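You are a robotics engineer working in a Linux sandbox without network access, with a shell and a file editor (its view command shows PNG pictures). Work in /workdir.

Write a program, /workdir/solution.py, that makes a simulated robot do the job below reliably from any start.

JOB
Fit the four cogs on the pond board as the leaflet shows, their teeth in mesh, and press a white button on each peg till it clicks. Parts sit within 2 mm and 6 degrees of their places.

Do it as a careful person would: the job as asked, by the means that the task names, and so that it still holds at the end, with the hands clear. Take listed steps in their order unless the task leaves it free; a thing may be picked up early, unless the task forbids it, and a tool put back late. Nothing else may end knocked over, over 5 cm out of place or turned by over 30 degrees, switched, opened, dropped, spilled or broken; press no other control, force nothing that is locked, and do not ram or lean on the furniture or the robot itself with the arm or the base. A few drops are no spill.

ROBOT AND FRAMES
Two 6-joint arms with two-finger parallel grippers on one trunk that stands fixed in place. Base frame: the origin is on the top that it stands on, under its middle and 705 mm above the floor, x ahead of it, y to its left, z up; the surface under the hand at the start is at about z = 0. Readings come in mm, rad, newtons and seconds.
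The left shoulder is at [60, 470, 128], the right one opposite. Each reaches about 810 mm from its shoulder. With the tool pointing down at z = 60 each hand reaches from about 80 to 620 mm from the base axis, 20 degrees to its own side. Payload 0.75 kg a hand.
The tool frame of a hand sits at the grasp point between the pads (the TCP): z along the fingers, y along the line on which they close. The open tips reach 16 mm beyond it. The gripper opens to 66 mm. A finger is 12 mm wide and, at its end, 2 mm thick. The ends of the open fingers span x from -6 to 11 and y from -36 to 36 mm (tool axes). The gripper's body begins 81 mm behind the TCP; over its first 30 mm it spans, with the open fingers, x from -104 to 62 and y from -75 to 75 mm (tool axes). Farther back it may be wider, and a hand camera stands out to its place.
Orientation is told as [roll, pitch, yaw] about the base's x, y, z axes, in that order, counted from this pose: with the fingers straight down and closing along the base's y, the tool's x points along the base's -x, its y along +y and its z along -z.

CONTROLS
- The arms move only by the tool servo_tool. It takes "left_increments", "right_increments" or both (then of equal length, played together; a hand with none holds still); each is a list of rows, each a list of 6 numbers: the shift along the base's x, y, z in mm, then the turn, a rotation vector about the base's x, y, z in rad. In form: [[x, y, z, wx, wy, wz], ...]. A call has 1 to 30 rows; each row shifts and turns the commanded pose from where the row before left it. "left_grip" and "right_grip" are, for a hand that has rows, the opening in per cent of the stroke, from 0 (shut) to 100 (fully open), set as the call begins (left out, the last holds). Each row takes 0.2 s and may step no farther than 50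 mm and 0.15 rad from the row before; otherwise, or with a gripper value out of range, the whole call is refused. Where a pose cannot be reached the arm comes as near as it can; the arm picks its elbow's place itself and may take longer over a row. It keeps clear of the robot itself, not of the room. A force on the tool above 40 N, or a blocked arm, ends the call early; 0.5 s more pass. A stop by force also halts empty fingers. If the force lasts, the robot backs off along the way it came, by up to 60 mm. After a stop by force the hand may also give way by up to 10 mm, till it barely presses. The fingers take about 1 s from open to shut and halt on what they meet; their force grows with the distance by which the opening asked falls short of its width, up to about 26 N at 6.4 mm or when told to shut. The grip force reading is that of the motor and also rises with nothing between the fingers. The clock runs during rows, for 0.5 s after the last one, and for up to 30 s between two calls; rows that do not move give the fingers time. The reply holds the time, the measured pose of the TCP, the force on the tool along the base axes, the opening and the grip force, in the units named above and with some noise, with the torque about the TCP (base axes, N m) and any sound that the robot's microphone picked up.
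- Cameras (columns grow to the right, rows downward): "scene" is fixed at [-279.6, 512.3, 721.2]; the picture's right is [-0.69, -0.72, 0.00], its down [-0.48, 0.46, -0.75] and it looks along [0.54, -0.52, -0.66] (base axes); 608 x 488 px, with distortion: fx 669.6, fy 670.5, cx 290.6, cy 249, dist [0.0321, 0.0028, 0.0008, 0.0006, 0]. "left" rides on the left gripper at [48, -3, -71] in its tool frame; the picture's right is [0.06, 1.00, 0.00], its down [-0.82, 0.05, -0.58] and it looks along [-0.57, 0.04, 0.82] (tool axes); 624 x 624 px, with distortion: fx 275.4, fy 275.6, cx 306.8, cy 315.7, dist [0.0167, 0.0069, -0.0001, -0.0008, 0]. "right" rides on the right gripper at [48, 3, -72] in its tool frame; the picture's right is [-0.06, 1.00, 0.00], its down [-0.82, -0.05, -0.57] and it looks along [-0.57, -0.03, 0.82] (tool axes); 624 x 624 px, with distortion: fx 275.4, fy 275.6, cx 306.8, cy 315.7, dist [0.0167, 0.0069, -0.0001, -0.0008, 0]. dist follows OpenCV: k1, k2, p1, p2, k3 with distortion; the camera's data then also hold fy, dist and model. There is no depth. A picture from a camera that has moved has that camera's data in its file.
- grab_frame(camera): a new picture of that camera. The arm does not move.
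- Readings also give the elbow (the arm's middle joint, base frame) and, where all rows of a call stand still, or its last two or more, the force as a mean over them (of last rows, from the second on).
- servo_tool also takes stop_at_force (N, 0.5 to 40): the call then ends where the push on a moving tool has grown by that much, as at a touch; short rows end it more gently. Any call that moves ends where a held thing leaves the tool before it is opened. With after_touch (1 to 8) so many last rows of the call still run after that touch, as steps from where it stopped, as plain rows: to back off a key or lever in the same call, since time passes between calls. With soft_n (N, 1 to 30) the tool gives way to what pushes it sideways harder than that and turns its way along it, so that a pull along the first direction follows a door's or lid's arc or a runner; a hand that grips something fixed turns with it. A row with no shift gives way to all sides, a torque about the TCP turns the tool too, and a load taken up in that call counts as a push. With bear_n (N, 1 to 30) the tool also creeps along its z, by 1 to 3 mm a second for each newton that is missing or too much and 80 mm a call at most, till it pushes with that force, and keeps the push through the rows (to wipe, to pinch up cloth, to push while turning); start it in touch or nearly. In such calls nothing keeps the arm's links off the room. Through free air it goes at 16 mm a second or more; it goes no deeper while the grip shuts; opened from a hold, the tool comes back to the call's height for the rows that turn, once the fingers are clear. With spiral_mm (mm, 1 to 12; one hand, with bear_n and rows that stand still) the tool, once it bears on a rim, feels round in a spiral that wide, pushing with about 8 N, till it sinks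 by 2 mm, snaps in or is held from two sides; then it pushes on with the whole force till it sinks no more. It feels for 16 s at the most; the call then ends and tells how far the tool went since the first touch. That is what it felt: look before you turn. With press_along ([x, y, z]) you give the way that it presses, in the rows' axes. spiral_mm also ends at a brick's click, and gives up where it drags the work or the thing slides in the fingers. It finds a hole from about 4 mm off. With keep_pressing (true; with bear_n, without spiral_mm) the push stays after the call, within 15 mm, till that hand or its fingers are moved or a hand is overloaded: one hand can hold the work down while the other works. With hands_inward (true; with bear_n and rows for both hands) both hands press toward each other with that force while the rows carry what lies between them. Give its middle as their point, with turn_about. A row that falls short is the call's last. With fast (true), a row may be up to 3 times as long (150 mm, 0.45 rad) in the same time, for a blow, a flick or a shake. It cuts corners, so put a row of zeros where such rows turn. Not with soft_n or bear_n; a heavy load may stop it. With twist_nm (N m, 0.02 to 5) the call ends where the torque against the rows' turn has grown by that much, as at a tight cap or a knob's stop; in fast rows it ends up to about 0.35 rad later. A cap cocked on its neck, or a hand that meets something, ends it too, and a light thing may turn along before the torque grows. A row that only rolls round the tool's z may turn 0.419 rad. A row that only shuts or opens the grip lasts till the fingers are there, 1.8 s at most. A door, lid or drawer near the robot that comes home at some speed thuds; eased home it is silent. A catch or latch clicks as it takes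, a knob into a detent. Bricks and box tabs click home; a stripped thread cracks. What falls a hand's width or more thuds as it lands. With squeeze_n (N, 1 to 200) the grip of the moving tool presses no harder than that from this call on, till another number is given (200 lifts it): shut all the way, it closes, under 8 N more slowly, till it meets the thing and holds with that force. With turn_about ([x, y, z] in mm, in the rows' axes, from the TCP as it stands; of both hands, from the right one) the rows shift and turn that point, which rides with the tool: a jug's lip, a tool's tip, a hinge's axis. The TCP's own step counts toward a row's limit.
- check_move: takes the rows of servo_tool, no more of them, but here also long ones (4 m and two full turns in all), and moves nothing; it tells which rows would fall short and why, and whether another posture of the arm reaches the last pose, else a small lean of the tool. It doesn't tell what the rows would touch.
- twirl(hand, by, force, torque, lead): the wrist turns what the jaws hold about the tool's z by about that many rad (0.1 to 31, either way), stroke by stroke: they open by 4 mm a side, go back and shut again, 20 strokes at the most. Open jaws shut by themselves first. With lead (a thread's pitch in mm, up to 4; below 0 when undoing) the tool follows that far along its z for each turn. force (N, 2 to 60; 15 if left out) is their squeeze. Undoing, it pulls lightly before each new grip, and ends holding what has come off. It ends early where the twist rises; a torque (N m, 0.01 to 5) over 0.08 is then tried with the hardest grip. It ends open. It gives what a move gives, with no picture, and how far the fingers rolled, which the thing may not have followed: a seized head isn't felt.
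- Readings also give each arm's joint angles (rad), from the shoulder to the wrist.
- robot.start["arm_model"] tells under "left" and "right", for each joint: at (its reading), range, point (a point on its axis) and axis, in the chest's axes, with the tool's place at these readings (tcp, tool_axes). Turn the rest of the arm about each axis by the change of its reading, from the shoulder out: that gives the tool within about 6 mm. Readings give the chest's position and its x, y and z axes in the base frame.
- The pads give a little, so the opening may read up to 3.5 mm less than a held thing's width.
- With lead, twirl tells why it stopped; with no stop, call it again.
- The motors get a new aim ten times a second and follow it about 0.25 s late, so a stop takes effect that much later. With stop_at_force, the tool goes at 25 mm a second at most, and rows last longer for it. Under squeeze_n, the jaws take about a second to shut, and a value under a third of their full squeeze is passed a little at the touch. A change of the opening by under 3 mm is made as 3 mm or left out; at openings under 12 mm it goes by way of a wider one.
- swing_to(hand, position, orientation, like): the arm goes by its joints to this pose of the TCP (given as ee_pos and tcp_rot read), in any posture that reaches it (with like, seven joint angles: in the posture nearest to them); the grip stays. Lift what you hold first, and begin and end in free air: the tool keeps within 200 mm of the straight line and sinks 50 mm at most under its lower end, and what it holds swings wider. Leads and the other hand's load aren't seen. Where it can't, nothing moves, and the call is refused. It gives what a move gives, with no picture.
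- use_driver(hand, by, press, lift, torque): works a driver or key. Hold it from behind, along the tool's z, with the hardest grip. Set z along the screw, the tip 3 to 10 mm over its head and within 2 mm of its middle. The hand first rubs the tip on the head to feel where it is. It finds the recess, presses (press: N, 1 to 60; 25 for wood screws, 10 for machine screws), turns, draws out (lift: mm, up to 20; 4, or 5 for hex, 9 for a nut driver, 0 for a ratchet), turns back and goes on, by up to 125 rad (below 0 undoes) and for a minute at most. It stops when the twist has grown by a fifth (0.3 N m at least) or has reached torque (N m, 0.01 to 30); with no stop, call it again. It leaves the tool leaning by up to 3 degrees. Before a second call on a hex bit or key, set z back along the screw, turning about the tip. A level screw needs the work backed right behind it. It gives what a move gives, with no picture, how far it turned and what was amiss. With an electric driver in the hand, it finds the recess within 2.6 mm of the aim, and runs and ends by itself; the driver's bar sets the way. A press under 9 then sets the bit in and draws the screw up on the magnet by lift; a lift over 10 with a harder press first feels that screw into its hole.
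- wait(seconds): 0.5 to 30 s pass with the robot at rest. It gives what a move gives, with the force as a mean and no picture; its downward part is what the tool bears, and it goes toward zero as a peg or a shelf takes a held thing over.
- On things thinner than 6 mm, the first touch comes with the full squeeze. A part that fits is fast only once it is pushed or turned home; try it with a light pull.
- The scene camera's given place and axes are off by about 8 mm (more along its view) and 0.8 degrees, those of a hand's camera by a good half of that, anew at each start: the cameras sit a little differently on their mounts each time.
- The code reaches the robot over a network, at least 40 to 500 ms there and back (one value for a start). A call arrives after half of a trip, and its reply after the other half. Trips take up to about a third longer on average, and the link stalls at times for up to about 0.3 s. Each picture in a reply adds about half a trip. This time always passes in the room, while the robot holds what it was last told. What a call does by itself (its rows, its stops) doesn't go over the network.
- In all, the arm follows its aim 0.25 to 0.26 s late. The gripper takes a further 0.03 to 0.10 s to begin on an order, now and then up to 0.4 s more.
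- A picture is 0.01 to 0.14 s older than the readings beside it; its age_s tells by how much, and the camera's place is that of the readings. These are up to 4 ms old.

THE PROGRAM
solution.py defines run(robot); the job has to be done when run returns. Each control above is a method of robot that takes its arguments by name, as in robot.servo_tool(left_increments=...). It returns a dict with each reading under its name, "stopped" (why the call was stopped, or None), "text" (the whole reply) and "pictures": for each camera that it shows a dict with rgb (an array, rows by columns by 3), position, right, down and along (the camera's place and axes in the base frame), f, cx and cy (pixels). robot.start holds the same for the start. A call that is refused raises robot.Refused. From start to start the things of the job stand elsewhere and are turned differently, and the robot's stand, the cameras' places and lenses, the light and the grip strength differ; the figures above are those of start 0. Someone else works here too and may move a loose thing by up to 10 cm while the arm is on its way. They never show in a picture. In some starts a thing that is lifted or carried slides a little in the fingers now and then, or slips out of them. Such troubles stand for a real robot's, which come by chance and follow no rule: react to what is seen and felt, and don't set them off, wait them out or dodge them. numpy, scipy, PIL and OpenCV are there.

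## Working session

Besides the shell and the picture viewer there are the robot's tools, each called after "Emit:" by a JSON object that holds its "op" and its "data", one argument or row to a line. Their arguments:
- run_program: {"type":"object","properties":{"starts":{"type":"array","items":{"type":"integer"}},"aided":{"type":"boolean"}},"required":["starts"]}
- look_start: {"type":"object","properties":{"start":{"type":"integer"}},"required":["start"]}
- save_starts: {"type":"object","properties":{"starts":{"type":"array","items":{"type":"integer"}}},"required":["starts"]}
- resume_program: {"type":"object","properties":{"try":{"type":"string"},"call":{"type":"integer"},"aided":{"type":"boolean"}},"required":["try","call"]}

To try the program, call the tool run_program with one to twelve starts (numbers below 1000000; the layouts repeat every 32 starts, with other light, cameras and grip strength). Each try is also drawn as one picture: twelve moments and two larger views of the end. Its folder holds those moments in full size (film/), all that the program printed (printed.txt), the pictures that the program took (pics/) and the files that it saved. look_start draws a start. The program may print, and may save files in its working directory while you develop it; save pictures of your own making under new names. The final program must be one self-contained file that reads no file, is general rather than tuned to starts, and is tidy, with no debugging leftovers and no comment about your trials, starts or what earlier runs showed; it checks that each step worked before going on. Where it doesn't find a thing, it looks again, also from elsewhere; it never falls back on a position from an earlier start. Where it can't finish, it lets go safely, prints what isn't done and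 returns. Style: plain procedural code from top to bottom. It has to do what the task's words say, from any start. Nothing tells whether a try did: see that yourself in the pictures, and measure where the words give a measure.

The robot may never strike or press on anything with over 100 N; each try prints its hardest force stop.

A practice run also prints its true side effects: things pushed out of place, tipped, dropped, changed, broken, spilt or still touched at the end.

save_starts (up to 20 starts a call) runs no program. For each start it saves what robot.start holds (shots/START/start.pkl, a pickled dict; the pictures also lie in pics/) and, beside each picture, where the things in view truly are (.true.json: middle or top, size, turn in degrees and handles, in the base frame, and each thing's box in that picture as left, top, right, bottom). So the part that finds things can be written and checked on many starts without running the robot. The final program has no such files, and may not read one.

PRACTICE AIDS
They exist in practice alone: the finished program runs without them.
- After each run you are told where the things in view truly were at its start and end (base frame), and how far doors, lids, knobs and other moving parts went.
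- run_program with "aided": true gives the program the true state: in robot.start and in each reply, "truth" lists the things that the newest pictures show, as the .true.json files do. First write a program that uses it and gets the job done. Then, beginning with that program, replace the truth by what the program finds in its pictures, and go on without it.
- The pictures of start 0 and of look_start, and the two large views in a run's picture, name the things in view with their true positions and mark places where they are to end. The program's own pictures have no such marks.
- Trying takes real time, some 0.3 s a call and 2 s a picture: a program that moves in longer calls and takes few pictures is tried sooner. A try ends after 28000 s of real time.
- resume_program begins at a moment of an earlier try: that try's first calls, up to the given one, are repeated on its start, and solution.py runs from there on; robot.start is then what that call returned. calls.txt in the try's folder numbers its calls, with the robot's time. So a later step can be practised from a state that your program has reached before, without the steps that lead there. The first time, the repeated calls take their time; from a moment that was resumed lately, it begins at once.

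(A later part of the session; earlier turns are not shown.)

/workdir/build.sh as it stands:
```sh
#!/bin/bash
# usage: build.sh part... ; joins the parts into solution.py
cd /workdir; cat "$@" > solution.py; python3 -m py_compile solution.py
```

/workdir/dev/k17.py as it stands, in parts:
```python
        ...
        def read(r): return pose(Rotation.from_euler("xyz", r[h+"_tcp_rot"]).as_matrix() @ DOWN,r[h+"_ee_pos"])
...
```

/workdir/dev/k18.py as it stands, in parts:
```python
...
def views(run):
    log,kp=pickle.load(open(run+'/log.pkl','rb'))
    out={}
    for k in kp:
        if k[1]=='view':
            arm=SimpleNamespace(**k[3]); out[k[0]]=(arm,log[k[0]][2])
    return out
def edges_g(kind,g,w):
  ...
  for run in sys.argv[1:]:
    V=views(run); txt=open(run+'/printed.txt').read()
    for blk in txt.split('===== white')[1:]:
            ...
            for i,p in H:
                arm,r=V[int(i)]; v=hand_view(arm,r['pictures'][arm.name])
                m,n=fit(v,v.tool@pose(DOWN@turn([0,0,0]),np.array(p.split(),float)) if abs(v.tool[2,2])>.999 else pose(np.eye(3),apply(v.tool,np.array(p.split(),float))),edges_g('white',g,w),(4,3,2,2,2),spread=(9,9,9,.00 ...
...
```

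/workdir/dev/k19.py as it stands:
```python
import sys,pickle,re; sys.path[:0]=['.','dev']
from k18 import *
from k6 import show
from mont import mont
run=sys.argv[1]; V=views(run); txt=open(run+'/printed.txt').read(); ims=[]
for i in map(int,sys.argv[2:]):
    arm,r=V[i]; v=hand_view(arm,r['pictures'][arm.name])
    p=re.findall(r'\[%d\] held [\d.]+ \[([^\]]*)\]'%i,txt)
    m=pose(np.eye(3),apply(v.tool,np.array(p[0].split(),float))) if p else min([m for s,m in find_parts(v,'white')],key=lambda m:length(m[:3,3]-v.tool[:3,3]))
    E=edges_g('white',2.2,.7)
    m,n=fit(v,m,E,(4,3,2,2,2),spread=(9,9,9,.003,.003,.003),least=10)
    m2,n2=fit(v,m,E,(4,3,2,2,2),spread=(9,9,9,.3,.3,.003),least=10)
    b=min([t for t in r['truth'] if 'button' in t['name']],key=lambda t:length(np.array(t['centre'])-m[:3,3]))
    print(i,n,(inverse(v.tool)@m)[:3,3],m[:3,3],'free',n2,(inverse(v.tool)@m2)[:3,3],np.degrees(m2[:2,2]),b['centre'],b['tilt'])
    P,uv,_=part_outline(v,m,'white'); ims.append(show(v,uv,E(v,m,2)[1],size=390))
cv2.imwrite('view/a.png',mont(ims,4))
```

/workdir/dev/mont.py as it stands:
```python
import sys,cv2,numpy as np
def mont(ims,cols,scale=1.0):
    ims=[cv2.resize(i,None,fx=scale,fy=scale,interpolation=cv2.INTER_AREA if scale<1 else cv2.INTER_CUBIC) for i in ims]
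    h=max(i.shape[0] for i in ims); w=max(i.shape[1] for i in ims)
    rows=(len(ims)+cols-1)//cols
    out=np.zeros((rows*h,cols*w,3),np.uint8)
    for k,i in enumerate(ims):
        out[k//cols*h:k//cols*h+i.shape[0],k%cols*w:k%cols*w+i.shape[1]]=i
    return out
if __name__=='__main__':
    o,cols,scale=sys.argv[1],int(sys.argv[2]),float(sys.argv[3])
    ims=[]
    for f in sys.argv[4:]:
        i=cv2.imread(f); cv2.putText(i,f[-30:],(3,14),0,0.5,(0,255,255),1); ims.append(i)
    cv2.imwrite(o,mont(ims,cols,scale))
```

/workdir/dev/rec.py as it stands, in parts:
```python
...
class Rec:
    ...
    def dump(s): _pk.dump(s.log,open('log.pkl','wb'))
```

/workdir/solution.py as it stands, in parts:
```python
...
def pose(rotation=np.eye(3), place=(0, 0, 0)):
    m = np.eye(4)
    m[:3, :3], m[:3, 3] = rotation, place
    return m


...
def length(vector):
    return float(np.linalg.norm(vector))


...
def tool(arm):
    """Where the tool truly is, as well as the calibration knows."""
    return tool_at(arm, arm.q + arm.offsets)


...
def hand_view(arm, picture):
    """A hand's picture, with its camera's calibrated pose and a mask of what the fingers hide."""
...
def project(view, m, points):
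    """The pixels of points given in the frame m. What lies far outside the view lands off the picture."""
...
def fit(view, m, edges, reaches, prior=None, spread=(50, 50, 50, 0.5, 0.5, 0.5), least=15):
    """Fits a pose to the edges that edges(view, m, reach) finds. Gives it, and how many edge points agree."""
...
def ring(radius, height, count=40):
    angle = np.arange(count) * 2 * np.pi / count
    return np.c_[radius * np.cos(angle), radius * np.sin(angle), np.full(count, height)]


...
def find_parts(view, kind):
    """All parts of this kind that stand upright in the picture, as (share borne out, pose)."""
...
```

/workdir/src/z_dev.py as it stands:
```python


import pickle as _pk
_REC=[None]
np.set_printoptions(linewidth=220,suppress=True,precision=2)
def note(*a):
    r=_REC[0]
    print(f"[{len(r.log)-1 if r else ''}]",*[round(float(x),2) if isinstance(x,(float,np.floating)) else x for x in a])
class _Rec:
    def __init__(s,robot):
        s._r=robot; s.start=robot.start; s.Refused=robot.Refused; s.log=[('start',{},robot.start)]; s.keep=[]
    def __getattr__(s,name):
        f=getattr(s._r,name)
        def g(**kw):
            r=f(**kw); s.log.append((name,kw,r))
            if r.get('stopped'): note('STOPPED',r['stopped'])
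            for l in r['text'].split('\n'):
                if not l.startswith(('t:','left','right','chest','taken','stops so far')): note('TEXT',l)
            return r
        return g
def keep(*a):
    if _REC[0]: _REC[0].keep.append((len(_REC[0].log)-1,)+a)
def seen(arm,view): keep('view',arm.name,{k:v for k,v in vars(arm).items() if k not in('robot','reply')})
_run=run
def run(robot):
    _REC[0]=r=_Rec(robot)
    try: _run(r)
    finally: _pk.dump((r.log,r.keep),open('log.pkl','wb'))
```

```bash
cd /workdir && python dev/k19.py runs/010_start24 160 165 169 171 284 289 293 295 240 246 365 371
```

```text
160 103 [13.99  3.91 49.5 ] [ 284.53 -130.57    5.68] free 103 [13.89  3.92 49.28] [-2.15 -0.21] [274.0, -119.0, 15.0] 0
165 62 [ 5.71 -0.12 16.22] [ 282.02 -129.23   32.95] free 62 [ 5.71  0.12 16.2 ] [-0.12 -2.24] [273.0, -118.0, 40.0] 0
169 56 [ 5.51  0.03 16.81] [363.25  62.57  69.7 ] free 58 [ 5.35 -0.7  17.03] [-4.38  6.1 ] [347.0, 78.0, 76.0] 1
171 58 [ 5.64 -0.12 16.64] [361.59  63.94  56.14] free 60 [ 5.88  0.04 16.71] [2.97 0.37] [346.0, 79.0, 62.0] 0
284 111 [12.73  0.85 49.27] [ 355.96 -116.61    5.4 ] free 112 [12.64  0.84 49.14] [-1.72  0.04] [345.0, -103.0, 15.0] 0
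289 65 [ 6.99 -0.07 16.25] [ 355.88 -115.96   35.14] free 64 [ 6.89 -0.14 16.17] [-1.35  0.91] [347.0, -102.0, 42.0] 0
293 60 [ 6.59 -0.05 17.26] [361.71  63.16  69.  ] free 64 [ 6.38  0.46 17.24] [ 0.9  -6.29] [346.0, 78.0, 76.0] 1
295 63 [ 6.39 -0.04 17.73] [361.2   64.13  52.28] free 65 [ 5.9  -0.02 17.6 ] [-5.13 -3.1 ] [345.0, 79.0, 60.0] 5
240 57 [ 2.77  0.24 18.55] [229.75 334.9   31.48] free 57 [ 2.54  0.03 18.85] [-1.03  2.31] [229.0, 339.0, 40.0] 0
246 44 [ 3.15  0.18 17.29] [322.7  189.23  59.23] free 48 [ 3.23  0.34 16.56] [-4.87 -1.7 ] [324.0, 194.0, 66.0] 1
365 58 [ 6.01 -0.09 17.45] [ 350.58 -119.86   31.94] free 59 [ 6.25 -0.34 17.66] [3.7  2.58] [342.0, -106.0, 39.0] 0
371 58 [ 5.88 -0.02 17.86] [355.21  55.97  56.99] free 59 [ 6.3  -0.24 17.83] [0.95 4.81] [339.0, 71.0, 63.0] 0
```

View /workdir/view/a.png

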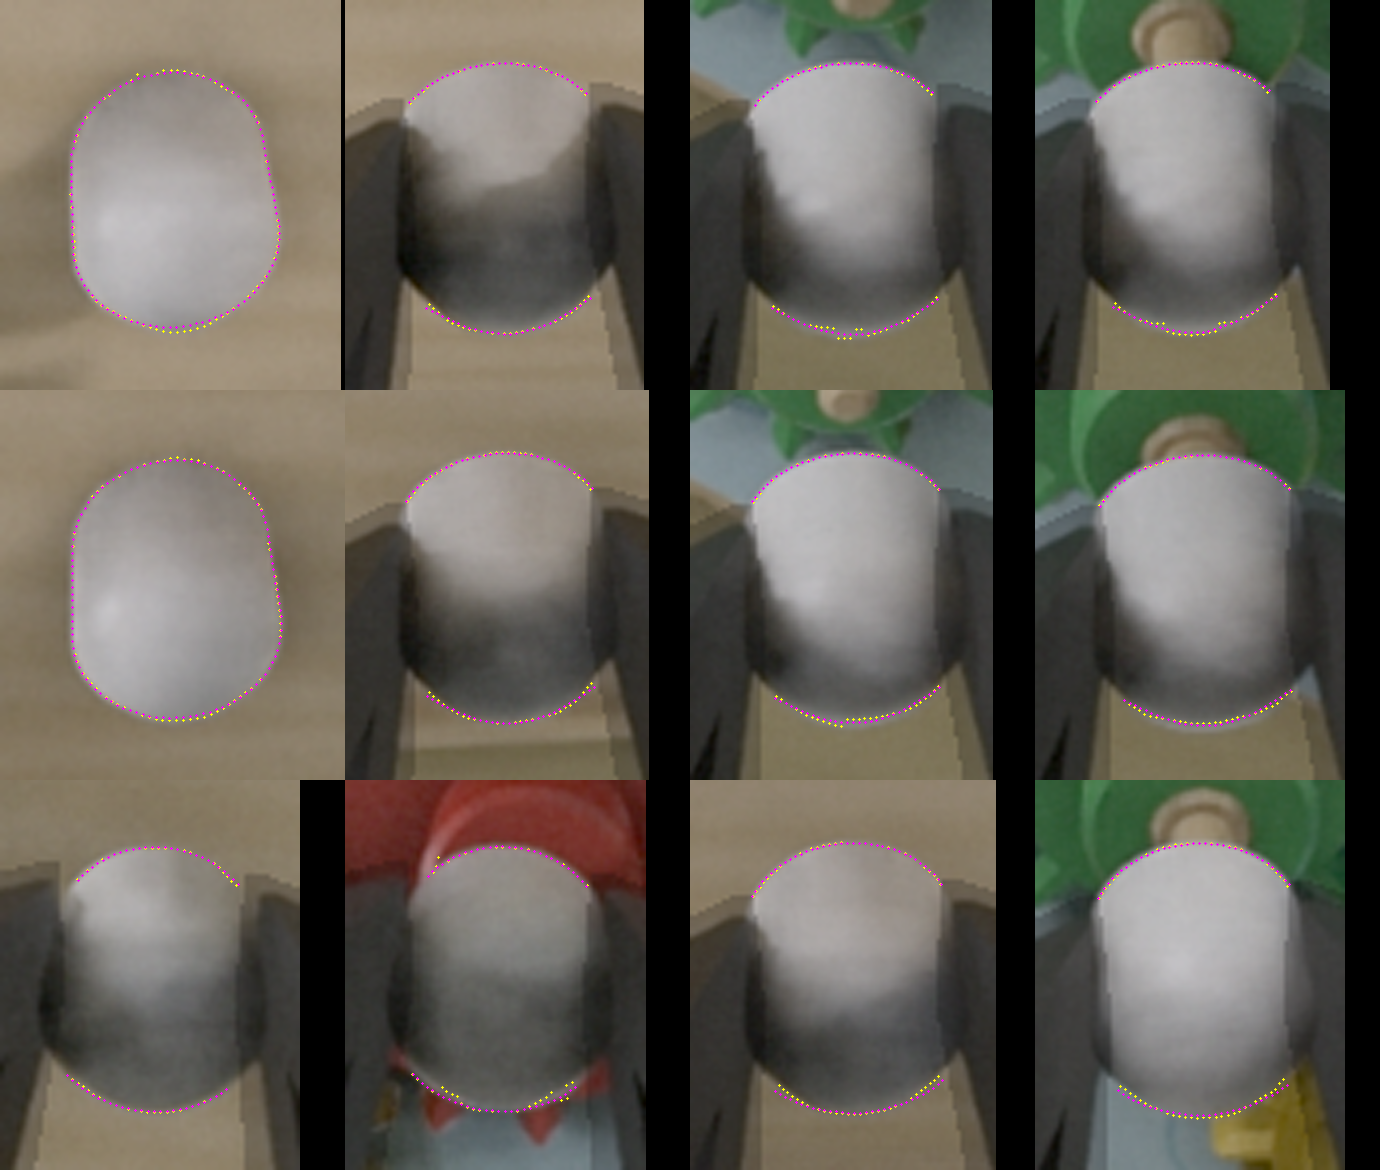

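```bash
cd /workdir && cat > dev/k20.py <<'E'
import sys,pickle,re,glob; sys.path[:0]=['.','dev']
from k18 import *
E=edges_g('white',2.2,.7)
data=[]
for run in sorted(glob.glob('runs/010_start*')+glob.glob('runs/011_start*')):
    V=views(run); txt=open(run+'/printed.txt').read()
    ids=sorted(set(int(i) for i in re.findall(r'\[(\d+)\] parts white \[\(',txt)))
    for i in ids:
        if i not in V or V[i][0].board is None: continue
        arm,r=V[i]; v=hand_view(arm,r['pictures'][arm.name])
        if v.tool[2,3]>125: continue
        for s,m in find_parts(v,'white'):
            d=m[:3,3]+[0,0,9]-v.camera[:3,3]
            if s<.8 or length(d)>215: continue
            m,n=fit(v,m,E,(3,2,2),spread=(9,9,9,.001,.001,.001),least=10)
            P,uv,across=E(v,m,2)
            pic={k:x for k,x in v.picture.items() if k!='rgb'}
            data.append((run,i,SimpleNamespace(picture=pic,camera=v.camera),m,uv,across,np.degrees(np.arccos(-d[2]/length(d))),length(d)))
pickle.dump(data,open('dev/btn.pkl','wb')); print(len(data),np.histogram([d[6] for d in data],range(0,80,10)))
E
time python dev/k20.py
cat > dev/k21.py <<'E'
import sys,pickle; sys.path[:0]=['.','dev']
from solution import *
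data=pickle.load(open('dev/btn.pkl','rb'))
rng=np.random.default_rng(0)
sel=[]
for lo in range(0,70,10):
    c=[d for d in data if lo<=d[6]<lo+10 and len(d[4])>50]; c.sort(key=lambda d:d[7]); sel+=c[:14]
def shape(p):
    r,c,h,r1,z1,r2,z2,top=p
    return np.vstack([ring(r-c,0,72),ring(r,c,72),ring(r,h,72),ring(r1,z1,72),ring(r2,z2,72),ring(1.5,top,72)])
# support function of the real outline, told as height above the foot for each normal's elevation
def resid(d,body,x):
    v,m,uv,ac=d[2:6]
    px=project(v,pose(place=m[:3,3]+x),body)
    return (uv*ac).sum(1)-(px@ac.T).max(0), (px@ac.T).argmax(0)//72
def solve(d,body,zs=None):
    x=np.zeros(3)
    for _ in range(4):
        r=resid(d,body,x)[0]; J=np.stack([(resid(d,body,x+1e-3*e)[0]-r)/1e-3 for e in np.eye(3)],1); w=1/np.sqrt(1+(r/.4)**2)
        x=x-np.linalg.lstsq(J*w[:,None],r*w,rcond=None)[0]
    return x
from scipy.optimize import least_squares as lsq
def show(body):
    for lo in range(0,70,10):
        c=[d for d in sel if lo<=d[6]<lo+10]
        if c:
            xs=[solve(d,body) for d in c]
            z=[d[3][2,3]+x[2] for d,x in zip(c,xs)]; rr=np.concatenate([resid(d,body,x)[0] for d,x in zip(c,xs)])
            print(lo,len(c),'dist',np.mean([d[7] for d in c]).round(),'z',np.median(z).round(2),np.std(z).round(2),'mad',np.median(np.abs(rr)).round(3))
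show(np.vstack([ring(9.1,0,72),ring(9.1,12.3,72),ring(5.8,15.5,72),ring(2.5,18,72)]))
def f(p):
    body=shape([9.0,p[0],p[1],p[2],14.5,p[3],16.5,p[4]])
    return np.concatenate([resid(d,body,solve(d,body))[0] for d in sel])
s=lsq(f,[0.3,12,7,4.8,18],loss='cauchy',f_scale=.3,diff_step=1e-2,max_nfev=12); print(s.x)
p=s.x; show(shape([9.0,p[0],p[1],p[2],14.5,p[3],16.5,p[4]]))
E
time python dev/k21.py
```

```text
129 (array([ 0, 55, 30, 39,  3,  2,  0]), array([ 0, 10, 20, 30, 40, 50, 60, 70]))
10 14 dist 162.0 z 4.79 1.03 mad 0.1
20 14 dist 118.0 z 6.77 0.83 mad 0.102
30 14 dist 124.0 z 5.43 1.14 mad 0.118
40 3 dist 171.0 z 3.89 0.4 mad 0.131
50 2 dist 169.0 z 4.8 1.27 mad 0.124
[-0.   12.19  7.31  4.89 18.  ]
10 14 dist 162.0 z 6.6 0.97 mad 0.1
20 14 dist 118.0 z 8.01 0.83 mad 0.103
30 14 dist 124.0 z 6.58 1.09 mad 0.114
40 3 dist 171.0 z 5.12 0.47 mad 0.127
50 2 dist 169.0 z 5.47 0.83 mad 0.127
real	0m8.200s
user	0m7.689s
sys	0m0.548s

real	0m5.660s
user	0m5.601s
sys	0m0.218s
```

```bash
cd /workdir && ls && ls src dev runs && cat mk.sh && cat src/a_geom.py
```

```text
__pycache__
build.sh
dev
mk.sh
pics
runs
shots
solution.py
src
start0
view
dev:
G.pkl
a1.py
a2.py
a3.py
a4.py
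board.pkl
btn.pkl
c1.py
crop.py
f1.py
k1.py
k10.py
k11.py
k12.py
k13.py
k14.py
k15.py
k16.py
k17.py
k18.py
k19.py
k2.py
k20.py
k21.py
k3.py
k4.py
k5.py
k6.py
k7.py
k8.py
k9.py
kin.py
lib0.py
mont.py
o1.py
o2.py
p1.py
rec.py
t1.py
t2.py
t3.py
truths.py
v0.py
v1.py
v2.py
v3.py

runs:
002_start1
004_start2
005_start0
005_start1
006_start1
007_start1
008_start19
008_start3
009_start1
010_start1
010_start2
010_start24
010_start4
011_start1
011_start2
011_start24
011_start5

src:
a_geom.py
b_board.py
c_parts.py
d_main.py
x_exp1.py
x_exp2.py
x_exp3.py
x_exp4.py
z_dev.py
#!/bin/bash
cd /workdir; ./build.sh src/a_geom.py src/b_board.py src/c_parts.py src/d_main.py "$@" src/z_dev.py
from types import SimpleNamespace

import cv2
import numpy as np
from scipy.ndimage import gaussian_filter1d
from scipy.spatial.transform import Rotation

# Lengths are in mm, angles in rad. A pose is a 4 x 4 matrix.

# The toy. The board's frame lies in the middle of the pond, x toward the pink fish's end.
BOARD_TOP = 18.0
POND = np.array([101.0, 68.27])
FISH = np.array([[-80.3, 51.54], [-28.13, -57.3], [68.56, -50.56]])
PEGS = {"red": np.array([-54.27, -8.21]), "yellow": np.array([-5.9, 22.0]),
        "blue": np.array([26.86, -14.41]), "green": np.array([60.93, 26.16])}
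PEG_TOP, PEG_SHOULDER, WASHER = 34.0, 25.5, 1.0
TEETH = {"red": 18, "yellow": 10, "blue": 14, "green": 12}
CRANK = 26.0
WOOD_TINT, POND_TINT = (0.12, -0.3), (-0.17, 0.06)

# The robot.
JOINTS = [0, 1, 3, 4, 5, 6]
WRIST, REACH = 200.0, 594.0  # from the tool's point to the wrist, and from there to the shoulder at most
STROKE = 66.0
FINGER_END = 15.6
FINGER_SHAPE = np.array([[10.1, 0, 15.6], [-0.4, 0, 15.6], [21, 31, -45], [-21, 2, -45]])
DOWN = np.diag([-1.0, 1.0, -1.0])


# ---------------------------------------------------------------- poses

def pose(rotation=np.eye(3), place=(0, 0, 0)):
    m = np.eye(4)
    m[:3, :3], m[:3, 3] = rotation, place
    return m


def turn(vector):
    return Rotation.from_rotvec(vector).as_matrix()


def spin(angle):
    return turn([0, 0, angle])


def twist(six):
    return pose(turn(six[3:]), six[:3])


def inverse(m):
    return pose(m[:3, :3].T, -m[:3, :3].T @ m[:3, 3])


def apply(m, points):
    return np.asarray(points, float) @ m[:3, :3].T + m[:3, 3]


def between(a, b):
    """The shift and the turn, in base axes, that take pose a to pose b."""
    return np.r_[b[:3, 3] - a[:3, 3], Rotation.from_matrix(b[:3, :3] @ a[:3, :3].T).as_rotvec()]


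def moved(m, six):
    return pose(turn(six[3:]) @ m[:3, :3], m[:3, 3] + six[:3])


def raised(m, height):
    return pose(m[:3, :3], m[:3, 3] + [0, 0, height])


def hand_pose(place, yaw=0.0, pitch=0.0):
    return pose(spin(yaw) @ turn([0, pitch, 0]) @ DOWN, place)


def heading(m):
    """The yaw of a flat thing or of a hand, both told by their y axis."""
    return np.arctan2(-m[0, 1], m[1, 1])


def wrap(angle, period=2 * np.pi):
    return (angle + period / 2) % period - period / 2


def length(vector):
    return float(np.linalg.norm(vector))


def least_squares(residuals, x, rounds=4):
    for _ in range(rounds):
        r = residuals(x)
        slope = np.stack([(residuals(x + 1e-5 * e) - r) / 1e-5 for e in np.eye(len(x))], 1)
        x = x - np.linalg.lstsq(slope, r, rcond=None)[0]
    return x


# ---------------------------------------------------------------- the arm's kinematics

def kinematics(arm, q):
    """The tool's pose and the Jacobian at the joint angles q."""
    m, axes, points = np.eye(4), [], []
    for axis, point, r in zip(arm.axes, arm.points, turn(arm.axes * (q - arm.q_model)[:, None])):
        axes.append(m[:3, :3] @ axis)
        points.append(apply(m, point))
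        m = m @ pose(r, point - r @ point)
    m = m @ arm.tool_model
    return m, np.r_[np.cross(axes, m[:3, 3] - np.array(points)).T, np.array(axes).T]


def tool_at(arm, q):
    return kinematics(arm, q)[0]


def joints_for(arm, goal, q):
    for _ in range(25):
        m, jacobian = kinematics(arm, q)
        change = np.linalg.lstsq(jacobian, between(m, goal), rcond=None)[0]
        q = np.clip(q + change * min(1, 0.25 / (np.abs(change).max() + 1e-9)), *arm.limits)
        if np.abs(change).max() < 1e-5:
            break
    return q


def tool(arm):
    """Where the tool truly is, as well as the calibration knows."""
    return tool_at(arm, arm.q + arm.offsets)


def camera_pose(picture):
    axes = np.c_[picture["right"], picture["down"], picture["along"]]
    return pose(Rotation.from_matrix(axes).as_matrix(), picture["position"])


def make_arm(robot, name):
    start = robot.start
    model = start["arm_model"][name]
    chest = pose(Rotation.from_matrix(np.array(start["chest axes"]).T).as_matrix(), start["chest position"])
    axes = np.array(model["axis"])[JOINTS] @ chest[:3, :3].T
    arm = SimpleNamespace(
        robot=robot, name=name, axes=axes / np.linalg.norm(axes, axis=1)[:, None],
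        points=apply(chest, np.array(model["point"])[JOINTS]), q_model=np.array(model["at"])[JOINTS],
        tool_model=chest @ pose(Rotation.from_matrix(np.array(model["tool_axes"]).T).as_matrix(), model["tcp"]),
        limits=np.array(model["range"])[JOINTS].T, q=np.array(start[name + "_joint angles"])[JOINTS],
        lead=np.zeros(6), offsets=np.zeros(6), width=start[name + "_gripper_width"], reply=start, board=None,
        taken_at=None, clicked=False)
    arm.limits[0, 2] = 0.3  # keeps the elbow short of straight
    arm.mount_told = inverse(arm.tool_model) @ camera_pose(start["pictures"][name])
    arm.mount, arm.gains = arm.mount_told, first_gains(start["pictures"][name])
    return arm


# ---------------------------------------------------------------- moving

def play(arm, q):
    """How far each joint's aim has to lead it before it moves. The load of the outstretched arm adds to it."""
    radius = length(tool_at(arm, q)[:2, 3] - arm.points[1, :2])
    return np.array([2.0, 7 + 0.025 * radius, 4.5 + 0.007 * radius, 2.5, 2.5, 2.5]) / 1000


def listen(arm, reply):
    arm.clicked |= "snap" in str(reply.get("heard"))


def send(arm, rows, grip=None, **options):
    options[arm.name + "_increments"] = [[float(v) for v in row] for row in rows]
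    if grip is not None:
        options[arm.name + "_grip"] = float(np.clip(100 * grip / STROKE, 0, 100))
    arm.reply = reply = arm.robot.servo_tool(**options)
    read = pose(Rotation.from_euler("xyz", reply[arm.name + "_tcp_rot"]).as_matrix() @ DOWN,
                reply[arm.name + "_ee_pos"])
    arm.q = joints_for(arm, read, np.array(reply[arm.name + "_joint angles"])[JOINTS])
    arm.width = reply[arm.name + "_gripper_width"]
    listen(arm, reply)
    return reply


def move(arm, goal, pace=25.0, grip=None, touching=False, **options):
    """One straight move. Each joint's aim leads it by its play, so that friction holds none back.

    What a free move falls short by is put down to sag, and the next one makes up for it. What a touching
    move falls short by is not, so that the push does not build up."""
    start = tool(arm)
    way = between(start, goal)
    count = int(np.ceil(max(length(way[:3]) / pace, length(way[3:]) / 0.1, 1)))
    shares = np.r_[np.arange(1, count) / count, 1 - 0.25 / count, 1] if count > 2 else np.arange(1, count + 1) / count
    q = first = arm.q
    lead, path = arm.lead, q + arm.offsets
    aim, rows = tool_at(arm, q + lead), []
    for share in shares:
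        path = joints_for(arm, moved(start, way * share), path)
        change = path - arm.offsets - q
        going = np.abs(change) > 0.0004
        q, lead = np.where(going, q + change, q), np.where(going, np.sign(change) * play(arm, q), lead)
        step = between(aim, tool_at(arm, q + lead))
        parts = int(np.ceil(max(length(step[:3]) / 48, length(step[3:]) / 0.14, 1)))
        rows += [step / parts] * parts
        aim = tool_at(arm, q + lead)
    rows.append(np.zeros(6))
    for k in range(0, len(rows), 30):
        reply = send(arm, rows[k:k + 30], grip, **options)
        if reply["stopped"]:
            break
    arm.lead = q + lead - arm.q
    if reply["stopped"]:
        arm.lead = np.zeros(6)
    elif not touching:
        arm.lead = np.where((arm.q - first) * np.sign(lead) > 0.003, lead,
                            np.clip(arm.lead, -play(arm, q), play(arm, q)))
    return reply


def settle(arm, goal, within=0.7, height_within=1.2, tries=5, **options):
    """Moves, and corrects till the readings agree with the goal."""
    for _ in range(tries):
        reply = move(arm, goal, **options)
        miss = between(tool(arm), goal)
        if reply["stopped"] or (length(miss[:2]) < within and abs(miss[2]) < height_within
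                                and length(miss[3:]) < 0.01 * within):
            break
    return reply


def set_grip(arm, opening, rows=3, **options):
    return send(arm, [np.zeros(6)] * rows, opening, **options)
```

```bash
cd /workdir && cat src/b_board.py
```

```text
# ---------------------------------------------------------------- pictures

def make_view(picture, camera, gains=1.0):
    rgb = (picture["rgb"] * gains).astype(np.float32)
    return SimpleNamespace(picture=picture, rgb=rgb, camera=camera, size=np.array(rgb.shape[1::-1]),
                           clear=np.ones(rgb.shape[:2], np.uint8))


def hand_view(arm, picture):
    """A hand's picture, with its camera's calibrated pose and a mask of what the fingers hide."""
    q = joints_for(arm, camera_pose(picture) @ inverse(arm.mount_told), arm.q)
    hand = tool_at(arm, q + arm.offsets)
    view = make_view(picture, hand @ arm.mount, arm.gains)
    view.q, view.tool = q, hand
    for side in (-1, 1):
        corners = project(view, hand, (FINGER_SHAPE + [0, arm.width / 2, 0]) * [1, side, 1])
        corners = np.vstack([corners, view.size * [(1 + side) / 2, 1]]).astype(np.int32)
        cv2.fillConvexPoly(view.clear, cv2.convexHull(corners), 0)
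    view.clear = cv2.erode(view.clear, np.ones((5, 5)))
    return view


def look(arm):
    reply = arm.robot.grab_frame(camera=arm.name)
    listen(arm, reply)
    view = hand_view(arm, reply["pictures"][arm.name])
    seen(arm, view)  #DEV
    return view


def project(view, m, points):
    """The pixels of points given in the frame m. What lies far outside the view lands off the picture."""
    p, picture = apply(inverse(view.camera) @ m, points), view.picture
    depth = np.maximum(p[..., 2], 1.0)
    x, y = np.clip(p[..., 0] / depth, -2, 2), np.clip(p[..., 1] / depth, -2, 2)
    k1, k2, p1, p2, k3 = picture.get("dist", np.zeros(5))
    r = x * x + y * y
    gain = 1 + r * (k1 + r * (k2 + r * k3))
    return np.stack([picture["cx"] + picture["f"] * (x * gain + 2 * p1 * x * y + p2 * (r + 2 * x * x)),
                     picture["cy"] + picture.get("fy", picture["f"])
                     * (y * gain + 2 * p2 * x * y + p1 * (r + 2 * y * y))], -1)


def sample(image, pixels):
    pixels = pixels.astype(np.float32)
    return cv2.remap(image, pixels[..., 0], pixels[..., 1], cv2.INTER_LINEAR)


def in_picture(view, pixels, margin=5):
    inside = ((pixels > margin) & (pixels < view.size - 1 - margin)).all(-1)
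    column, row = np.clip(pixels, 0, view.size - 1).astype(int).T
    return inside & (view.clear[row, column] > 0)


def tint(colour):
    """How red and how blue a colour is, each as the log of its ratio to green."""
    r, g, b = np.log(np.moveaxis(colour, -1, 0) + 3)
    return r - g, b - g


def balance(colours, true_tint):
    """The gains that give these colours their true tint."""
    red, blue = np.array(true_tint) - np.median(tint(colours), axis=1)
    return np.exp([red, 0, blue])


def first_gains(picture):
    """A first white balance, from the wood that covers most of the top."""
    colours, x, y = plan_view(make_view(picture, camera_pose(picture)), 10.0, 4.0)
    return balance(colours[(colours.max(-1) > 45) & (x < 420)], WOOD_TINT)


def normals(view, m, points, tangents):
    """Pixels and normals of an edge. The normals point to the left of the tangents, as the picture is seen."""
    pixels = project(view, m, points)
    along = project(view, m, points + 0.1 * tangents) - pixels
    return pixels, np.c_[along[:, 1], -along[:, 0]] / (np.linalg.norm(along, axis=1)[:, None] + 1e-12)


def scan(view, pixels, across, reach):
    """The colours along each normal, at steps of half a pixel."""
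    steps = np.arange(-reach - 5, reach + 5.1, 0.5)
    line = pixels[:, None] + steps[:, None] * across[:, None]
    side = 0.7 * across[:, None, ::-1] * [1, -1]
    return (sample(view.rgb, line - side) + sample(view.rgb, line + side)) / 2


def strongest(response, colours, reach):
    """The offset and height of each scan's peak, and the colours just before and after it."""
    rows, middle = np.arange(len(response)), response.shape[1] // 2
    k = 10 + response[:, 10:-10].argmax(1)
    a, b, c = response[rows, k - 1], response[rows, k], response[rows, k + 1]
    offset = (k - middle + np.clip(0.5 * (a - c) / np.minimum(a - 2 * b + c, -1e-9), -1, 1)) / 2
    return offset, np.where((b >= a) & (b >= c), b, 0), colours[rows, k - 6], colours[rows, k + 6]


def rise(signal):
    return gaussian_filter1d(signal, 2, axis=1, order=1)


def fit(view, m, edges, reaches, prior=None, spread=(50, 50, 50, 0.5, 0.5, 0.5), least=15):
    """Fits a pose to the edges that edges(view, m, reach) finds. Gives it, and how many edge points agree."""
    prior, weight, agreeing = m if prior is None else prior, 0.5 / np.array(spread), 0
    for reach in reaches:
        points, found, across = edges(view, m, reach)
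        if len(points) < least:
            return m, 0
        for _ in range(2):
            def misses(six):
                return ((project(view, m @ twist(six), points) - found) * across).sum(1)
            miss = misses(np.zeros(6))
            slope = np.stack([(misses(1e-4 * e) - miss) / 1e-4 for e in np.eye(6)], 1)
            trust = 1 / (1 + (miss / (reach / 4)) ** 2)
            drift = between(np.eye(4), inverse(prior) @ m)
            m = m @ twist(-np.linalg.solve(slope.T @ (slope * trust[:, None]) + np.diag(weight ** 2),
                                           slope.T @ (trust * miss) + weight ** 2 * drift))
        agreeing = int((np.abs(miss) < 0.7).sum())
    return m, agreeing


# ---------------------------------------------------------------- the board

def board_print():
    """Points and tangents of the pond's rim (kind 0), its waves (1) and its fish (2 orange, 3 pink)."""
    lines = []
    for corner, way in (((1, -1), (0, 1)), ((1, 1), (-1, 0)), ((-1, 1), (0, -1)), ((-1, -1), (1, 0))):
        share = np.linspace(0.03, 1.97, 70)[:, None]
        lines.append((POND * (corner + share * way), np.tile(way, (70, 1)), 0))
    x = np.linspace(-97, 97, 130)
    for k in range(5):
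        angle = 0.1884 * x + 0.986 - 1.005 * k
        lines.append((np.c_[x, 25.843 * k - 51.873 + 2.417 * np.sin(angle)],
                      np.c_[np.ones(130), 0.455 * np.cos(angle)], 1))
    angle = np.radians(np.linspace(35, 325, 24))
    for fish, kind in zip(FISH, (2, 2, 3)):
        lines.append((fish + np.c_[7.93 * np.cos(angle), 4.78 * np.sin(angle)],
                      np.c_[-7.93 * np.sin(angle), 4.78 * np.cos(angle)], kind))
    points, tangents = (np.pad(np.vstack([line[k] for line in lines]), ((0, 0), (0, 1))) for k in (0, 1))
    return points, -tangents, np.concatenate([[kind] * len(p) for p, _, kind in lines])


BOARD_PRINT = board_print()


def is_pond(colour):
    red, blue = tint(colour)
    return (red < -0.06) & (red > -0.5) & (blue > -0.1) & (blue < 0.28) & (colour[..., 1] > 30)


def board_edges(view, m, reach):
    points, tangents, kind = BOARD_PRINT
    pixels, across = normals(view, m, points, tangents)
    colours = scan(view, pixels, across, reach)
    step = rise(colours)
    line = 20 * gaussian_filter1d(colours[..., 0], 3, axis=1, order=2)
    response = np.choose(kind[:, None], [-step[..., 2], line, step[..., 2], step[..., 1]])
    response /= gaussian_filter1d(colours[..., 1], 4, axis=1) + 5
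    offset, height, inner, outer = strongest(response, colours, reach)
    good = np.choose(kind, [is_pond(inner) & (outer[:, 0] > 1.05 * outer[:, 2]), is_pond(inner) & is_pond(outer),
                            is_pond(outer) & (inner[:, 0] > 1.5 * inner[:, 2]),
                            is_pond(outer) & (inner[:, 0] > 1.15 * inner[:, 1])])
    good &= (height > 0.02) & in_picture(view, pixels, reach + 4)
    return points[good], (pixels + offset[:, None] * across)[good], across[good]


def plan_view(view, height, cell):
    """The picture laid onto a level plane: its colours, and the x and y of each cell."""
    x, y = np.meshgrid(np.arange(20, 560, cell), np.arange(-420, 640, cell))
    pixels = project(view, np.eye(4), np.stack([x, y, np.full(x.shape, height)], -1))
    return sample(cv2.GaussianBlur(view.rgb, (0, 0), 1), pixels), x, y


def find_board(view):
    """Searches the whole picture for the board. Gives its pose and how many edge points agree."""
    colours, x, y = plan_view(view, BOARD_TOP, 4.0)
    votes = np.where(is_pond(colours), 1, np.where(colours.max(-1) > 45, -1, 0)).astype(np.float32)
    u, v = np.meshgrid(np.arange(-144, 145, 4.0), np.arange(-144, 145, 4.0))
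    tries = []
    for yaw in np.radians(np.arange(0, 180, 4)):
        outside = (np.abs(np.stack([u, v], -1) @ spin(yaw)[:2, :2]) - POND).max(-1)
        stencil = np.where(outside < 0, 1, np.where(outside < 20, -1, 0)).astype(np.float32)
        score = cv2.filter2D(votes, -1, stencil, borderType=cv2.BORDER_CONSTANT)
        tries.append((score.max(), yaw, x.flat[score.argmax()], y.flat[score.argmax()]))
    _, yaw, *place = max(tries)
    fits = [fit(view, pose(spin(yaw + flip), [*place, BOARD_TOP]), board_edges, (14, 10, 7, 5, 3, 2, 2))
            for flip in (0, np.pi)]
    return max(fits, key=lambda result: result[1])


def track_board(arm, view):
    """Brings the arm's idea of the board up to date, and tells whether the picture showed it."""
    spread = (10, 10, 0.3, 0.001, 0.001, 0.1)
    m, agreeing = fit(view, arm.board, board_edges, (10, 6, 4, 2, 2), spread=spread)
    if agreeing < 350 or length(between(arm.board, m)[:2]) > 4:
        other, count = find_board(view)
        if count > 1.15 * agreeing + 30 and other[2, 2] > 0.998 and abs(wrap(heading(other) - heading(m))) < 1.5:
            level = pose(spin(heading(other)), [*other[:2, 3], BOARD_TOP])
            m, agreeing = fit(view, level, board_edges, (6, 4, 2, 2), spread=spread)
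    note('board', agreeing, between(arm.board, m) * [1, 1, 1, 57, 57, 57])  #DEV
    if agreeing >= 90:
        arm.board = m
    return agreeing >= 90


# ---------------------------------------------------------------- the fingers and the calibration

def finger_edges(view, m, reach):
    """The outline of the open fingers' ends. With a long reach, each finger is sought as a whole."""
    corners = np.array([[13.77, 10.35, -5], [10.1, 0, 15.55], [-0.4, 0, 15.58], [-6.35, 1.56, -2]])
    share = np.linspace(0.15, 0.85, 12)[:, None]
    results = []
    for side in (-1, 1):
        ends = (corners + [0, STROKE / 2, 0]) * [1, side, 1]
        points = np.vstack([a + share * (b - a) for a, b in zip(ends, ends[1:])])
        pixels, across = normals(view, m, points, -side * np.repeat(np.diff(ends, axis=0), 12, 0))
        if reach > 5:
            shifts = np.mgrid[-35:36, -35:36].reshape(2, -1).T[:, None]
            light = cv2.GaussianBlur(np.log(view.rgb.mean(2) + 15), (0, 0), 1.2)
            contrast = sample(light, pixels + shifts + 2.5 * across) - sample(light, pixels + shifts - 2.5 * across)
            pixels = pixels + shifts[np.clip(contrast, -0.3, 0.3).sum(1).argmax()]
        colours = scan(view, pixels, across, min(reach, 3))
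        offset, height, _, _ = strongest(rise(colours.mean(2)), colours, reach)
        results.append([part[height > 1.5] for part in (points, pixels + offset[:, None] * across, across)])
    return [np.vstack(parts) for parts in zip(*results)]


def calibrate(arm, views, boards):
    """Finds the camera's mount from the fingers, and the joints' offsets from several views of the board."""
    blend = make_view(views[0].picture, arm.mount_told)
    blend.rgb = np.mean([view.rgb for view in views], 0)
    fingers, agreeing = fit(blend, np.eye(4), finger_edges, (30, 30, 3, 2, 2), spread=(8, 8, 8, 0.01, 0.01, 0.01))
    points, found, across = finger_edges(blend, fingers, 2)
    keep = np.abs(((project(blend, fingers, points) - found) * across).sum(1)) < 0.7
    seen = [inverse(view.camera) @ board for view, board in zip(views, boards)]

    def unpack(x):
        return x[:6], arm.mount_told @ twist(x[6:12]), pose(spin(x[14]), [x[12], x[13], BOARD_TOP])

    def residuals(x):
        offsets, blend.camera, board = unpack(x)
        gaps = [between(board, tool_at(arm, view.q + offsets) @ blend.camera @ m) for view, m in zip(views, seen)]
        tips = ((project(blend, np.eye(4), points) - found) * across).sum(1)[keep]
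        return np.r_[(np.array(gaps) / [0.5, 0.5, 0.5, 0.002, 0.002, 0.002]).ravel(), tips / 4,
                     offsets / 0.03, x[6:9] / 5, x[9:12] / 0.008]

    x = least_squares(residuals, np.r_[np.zeros(12), boards[0][:2, 3], heading(boards[0])])
    worst = np.abs(residuals(x)[:6 * len(views)]).max()
    note('calib', arm.name, 'fingers', agreeing, 'worst', worst, 'offs', np.degrees(x[:6]), 'dX', x[6:9], np.degrees(x[9:12]), 'board', x[12:14], np.degrees(x[14]), 'fing', between(np.eye(4), inverse(arm.mount_told) @ inverse(fingers) @ arm.mount_told)[:3])  #DEV
    if agreeing < 35 or worst > 5:
        return False
    arm.offsets, arm.mount, arm.board = unpack(x)
    return True
```

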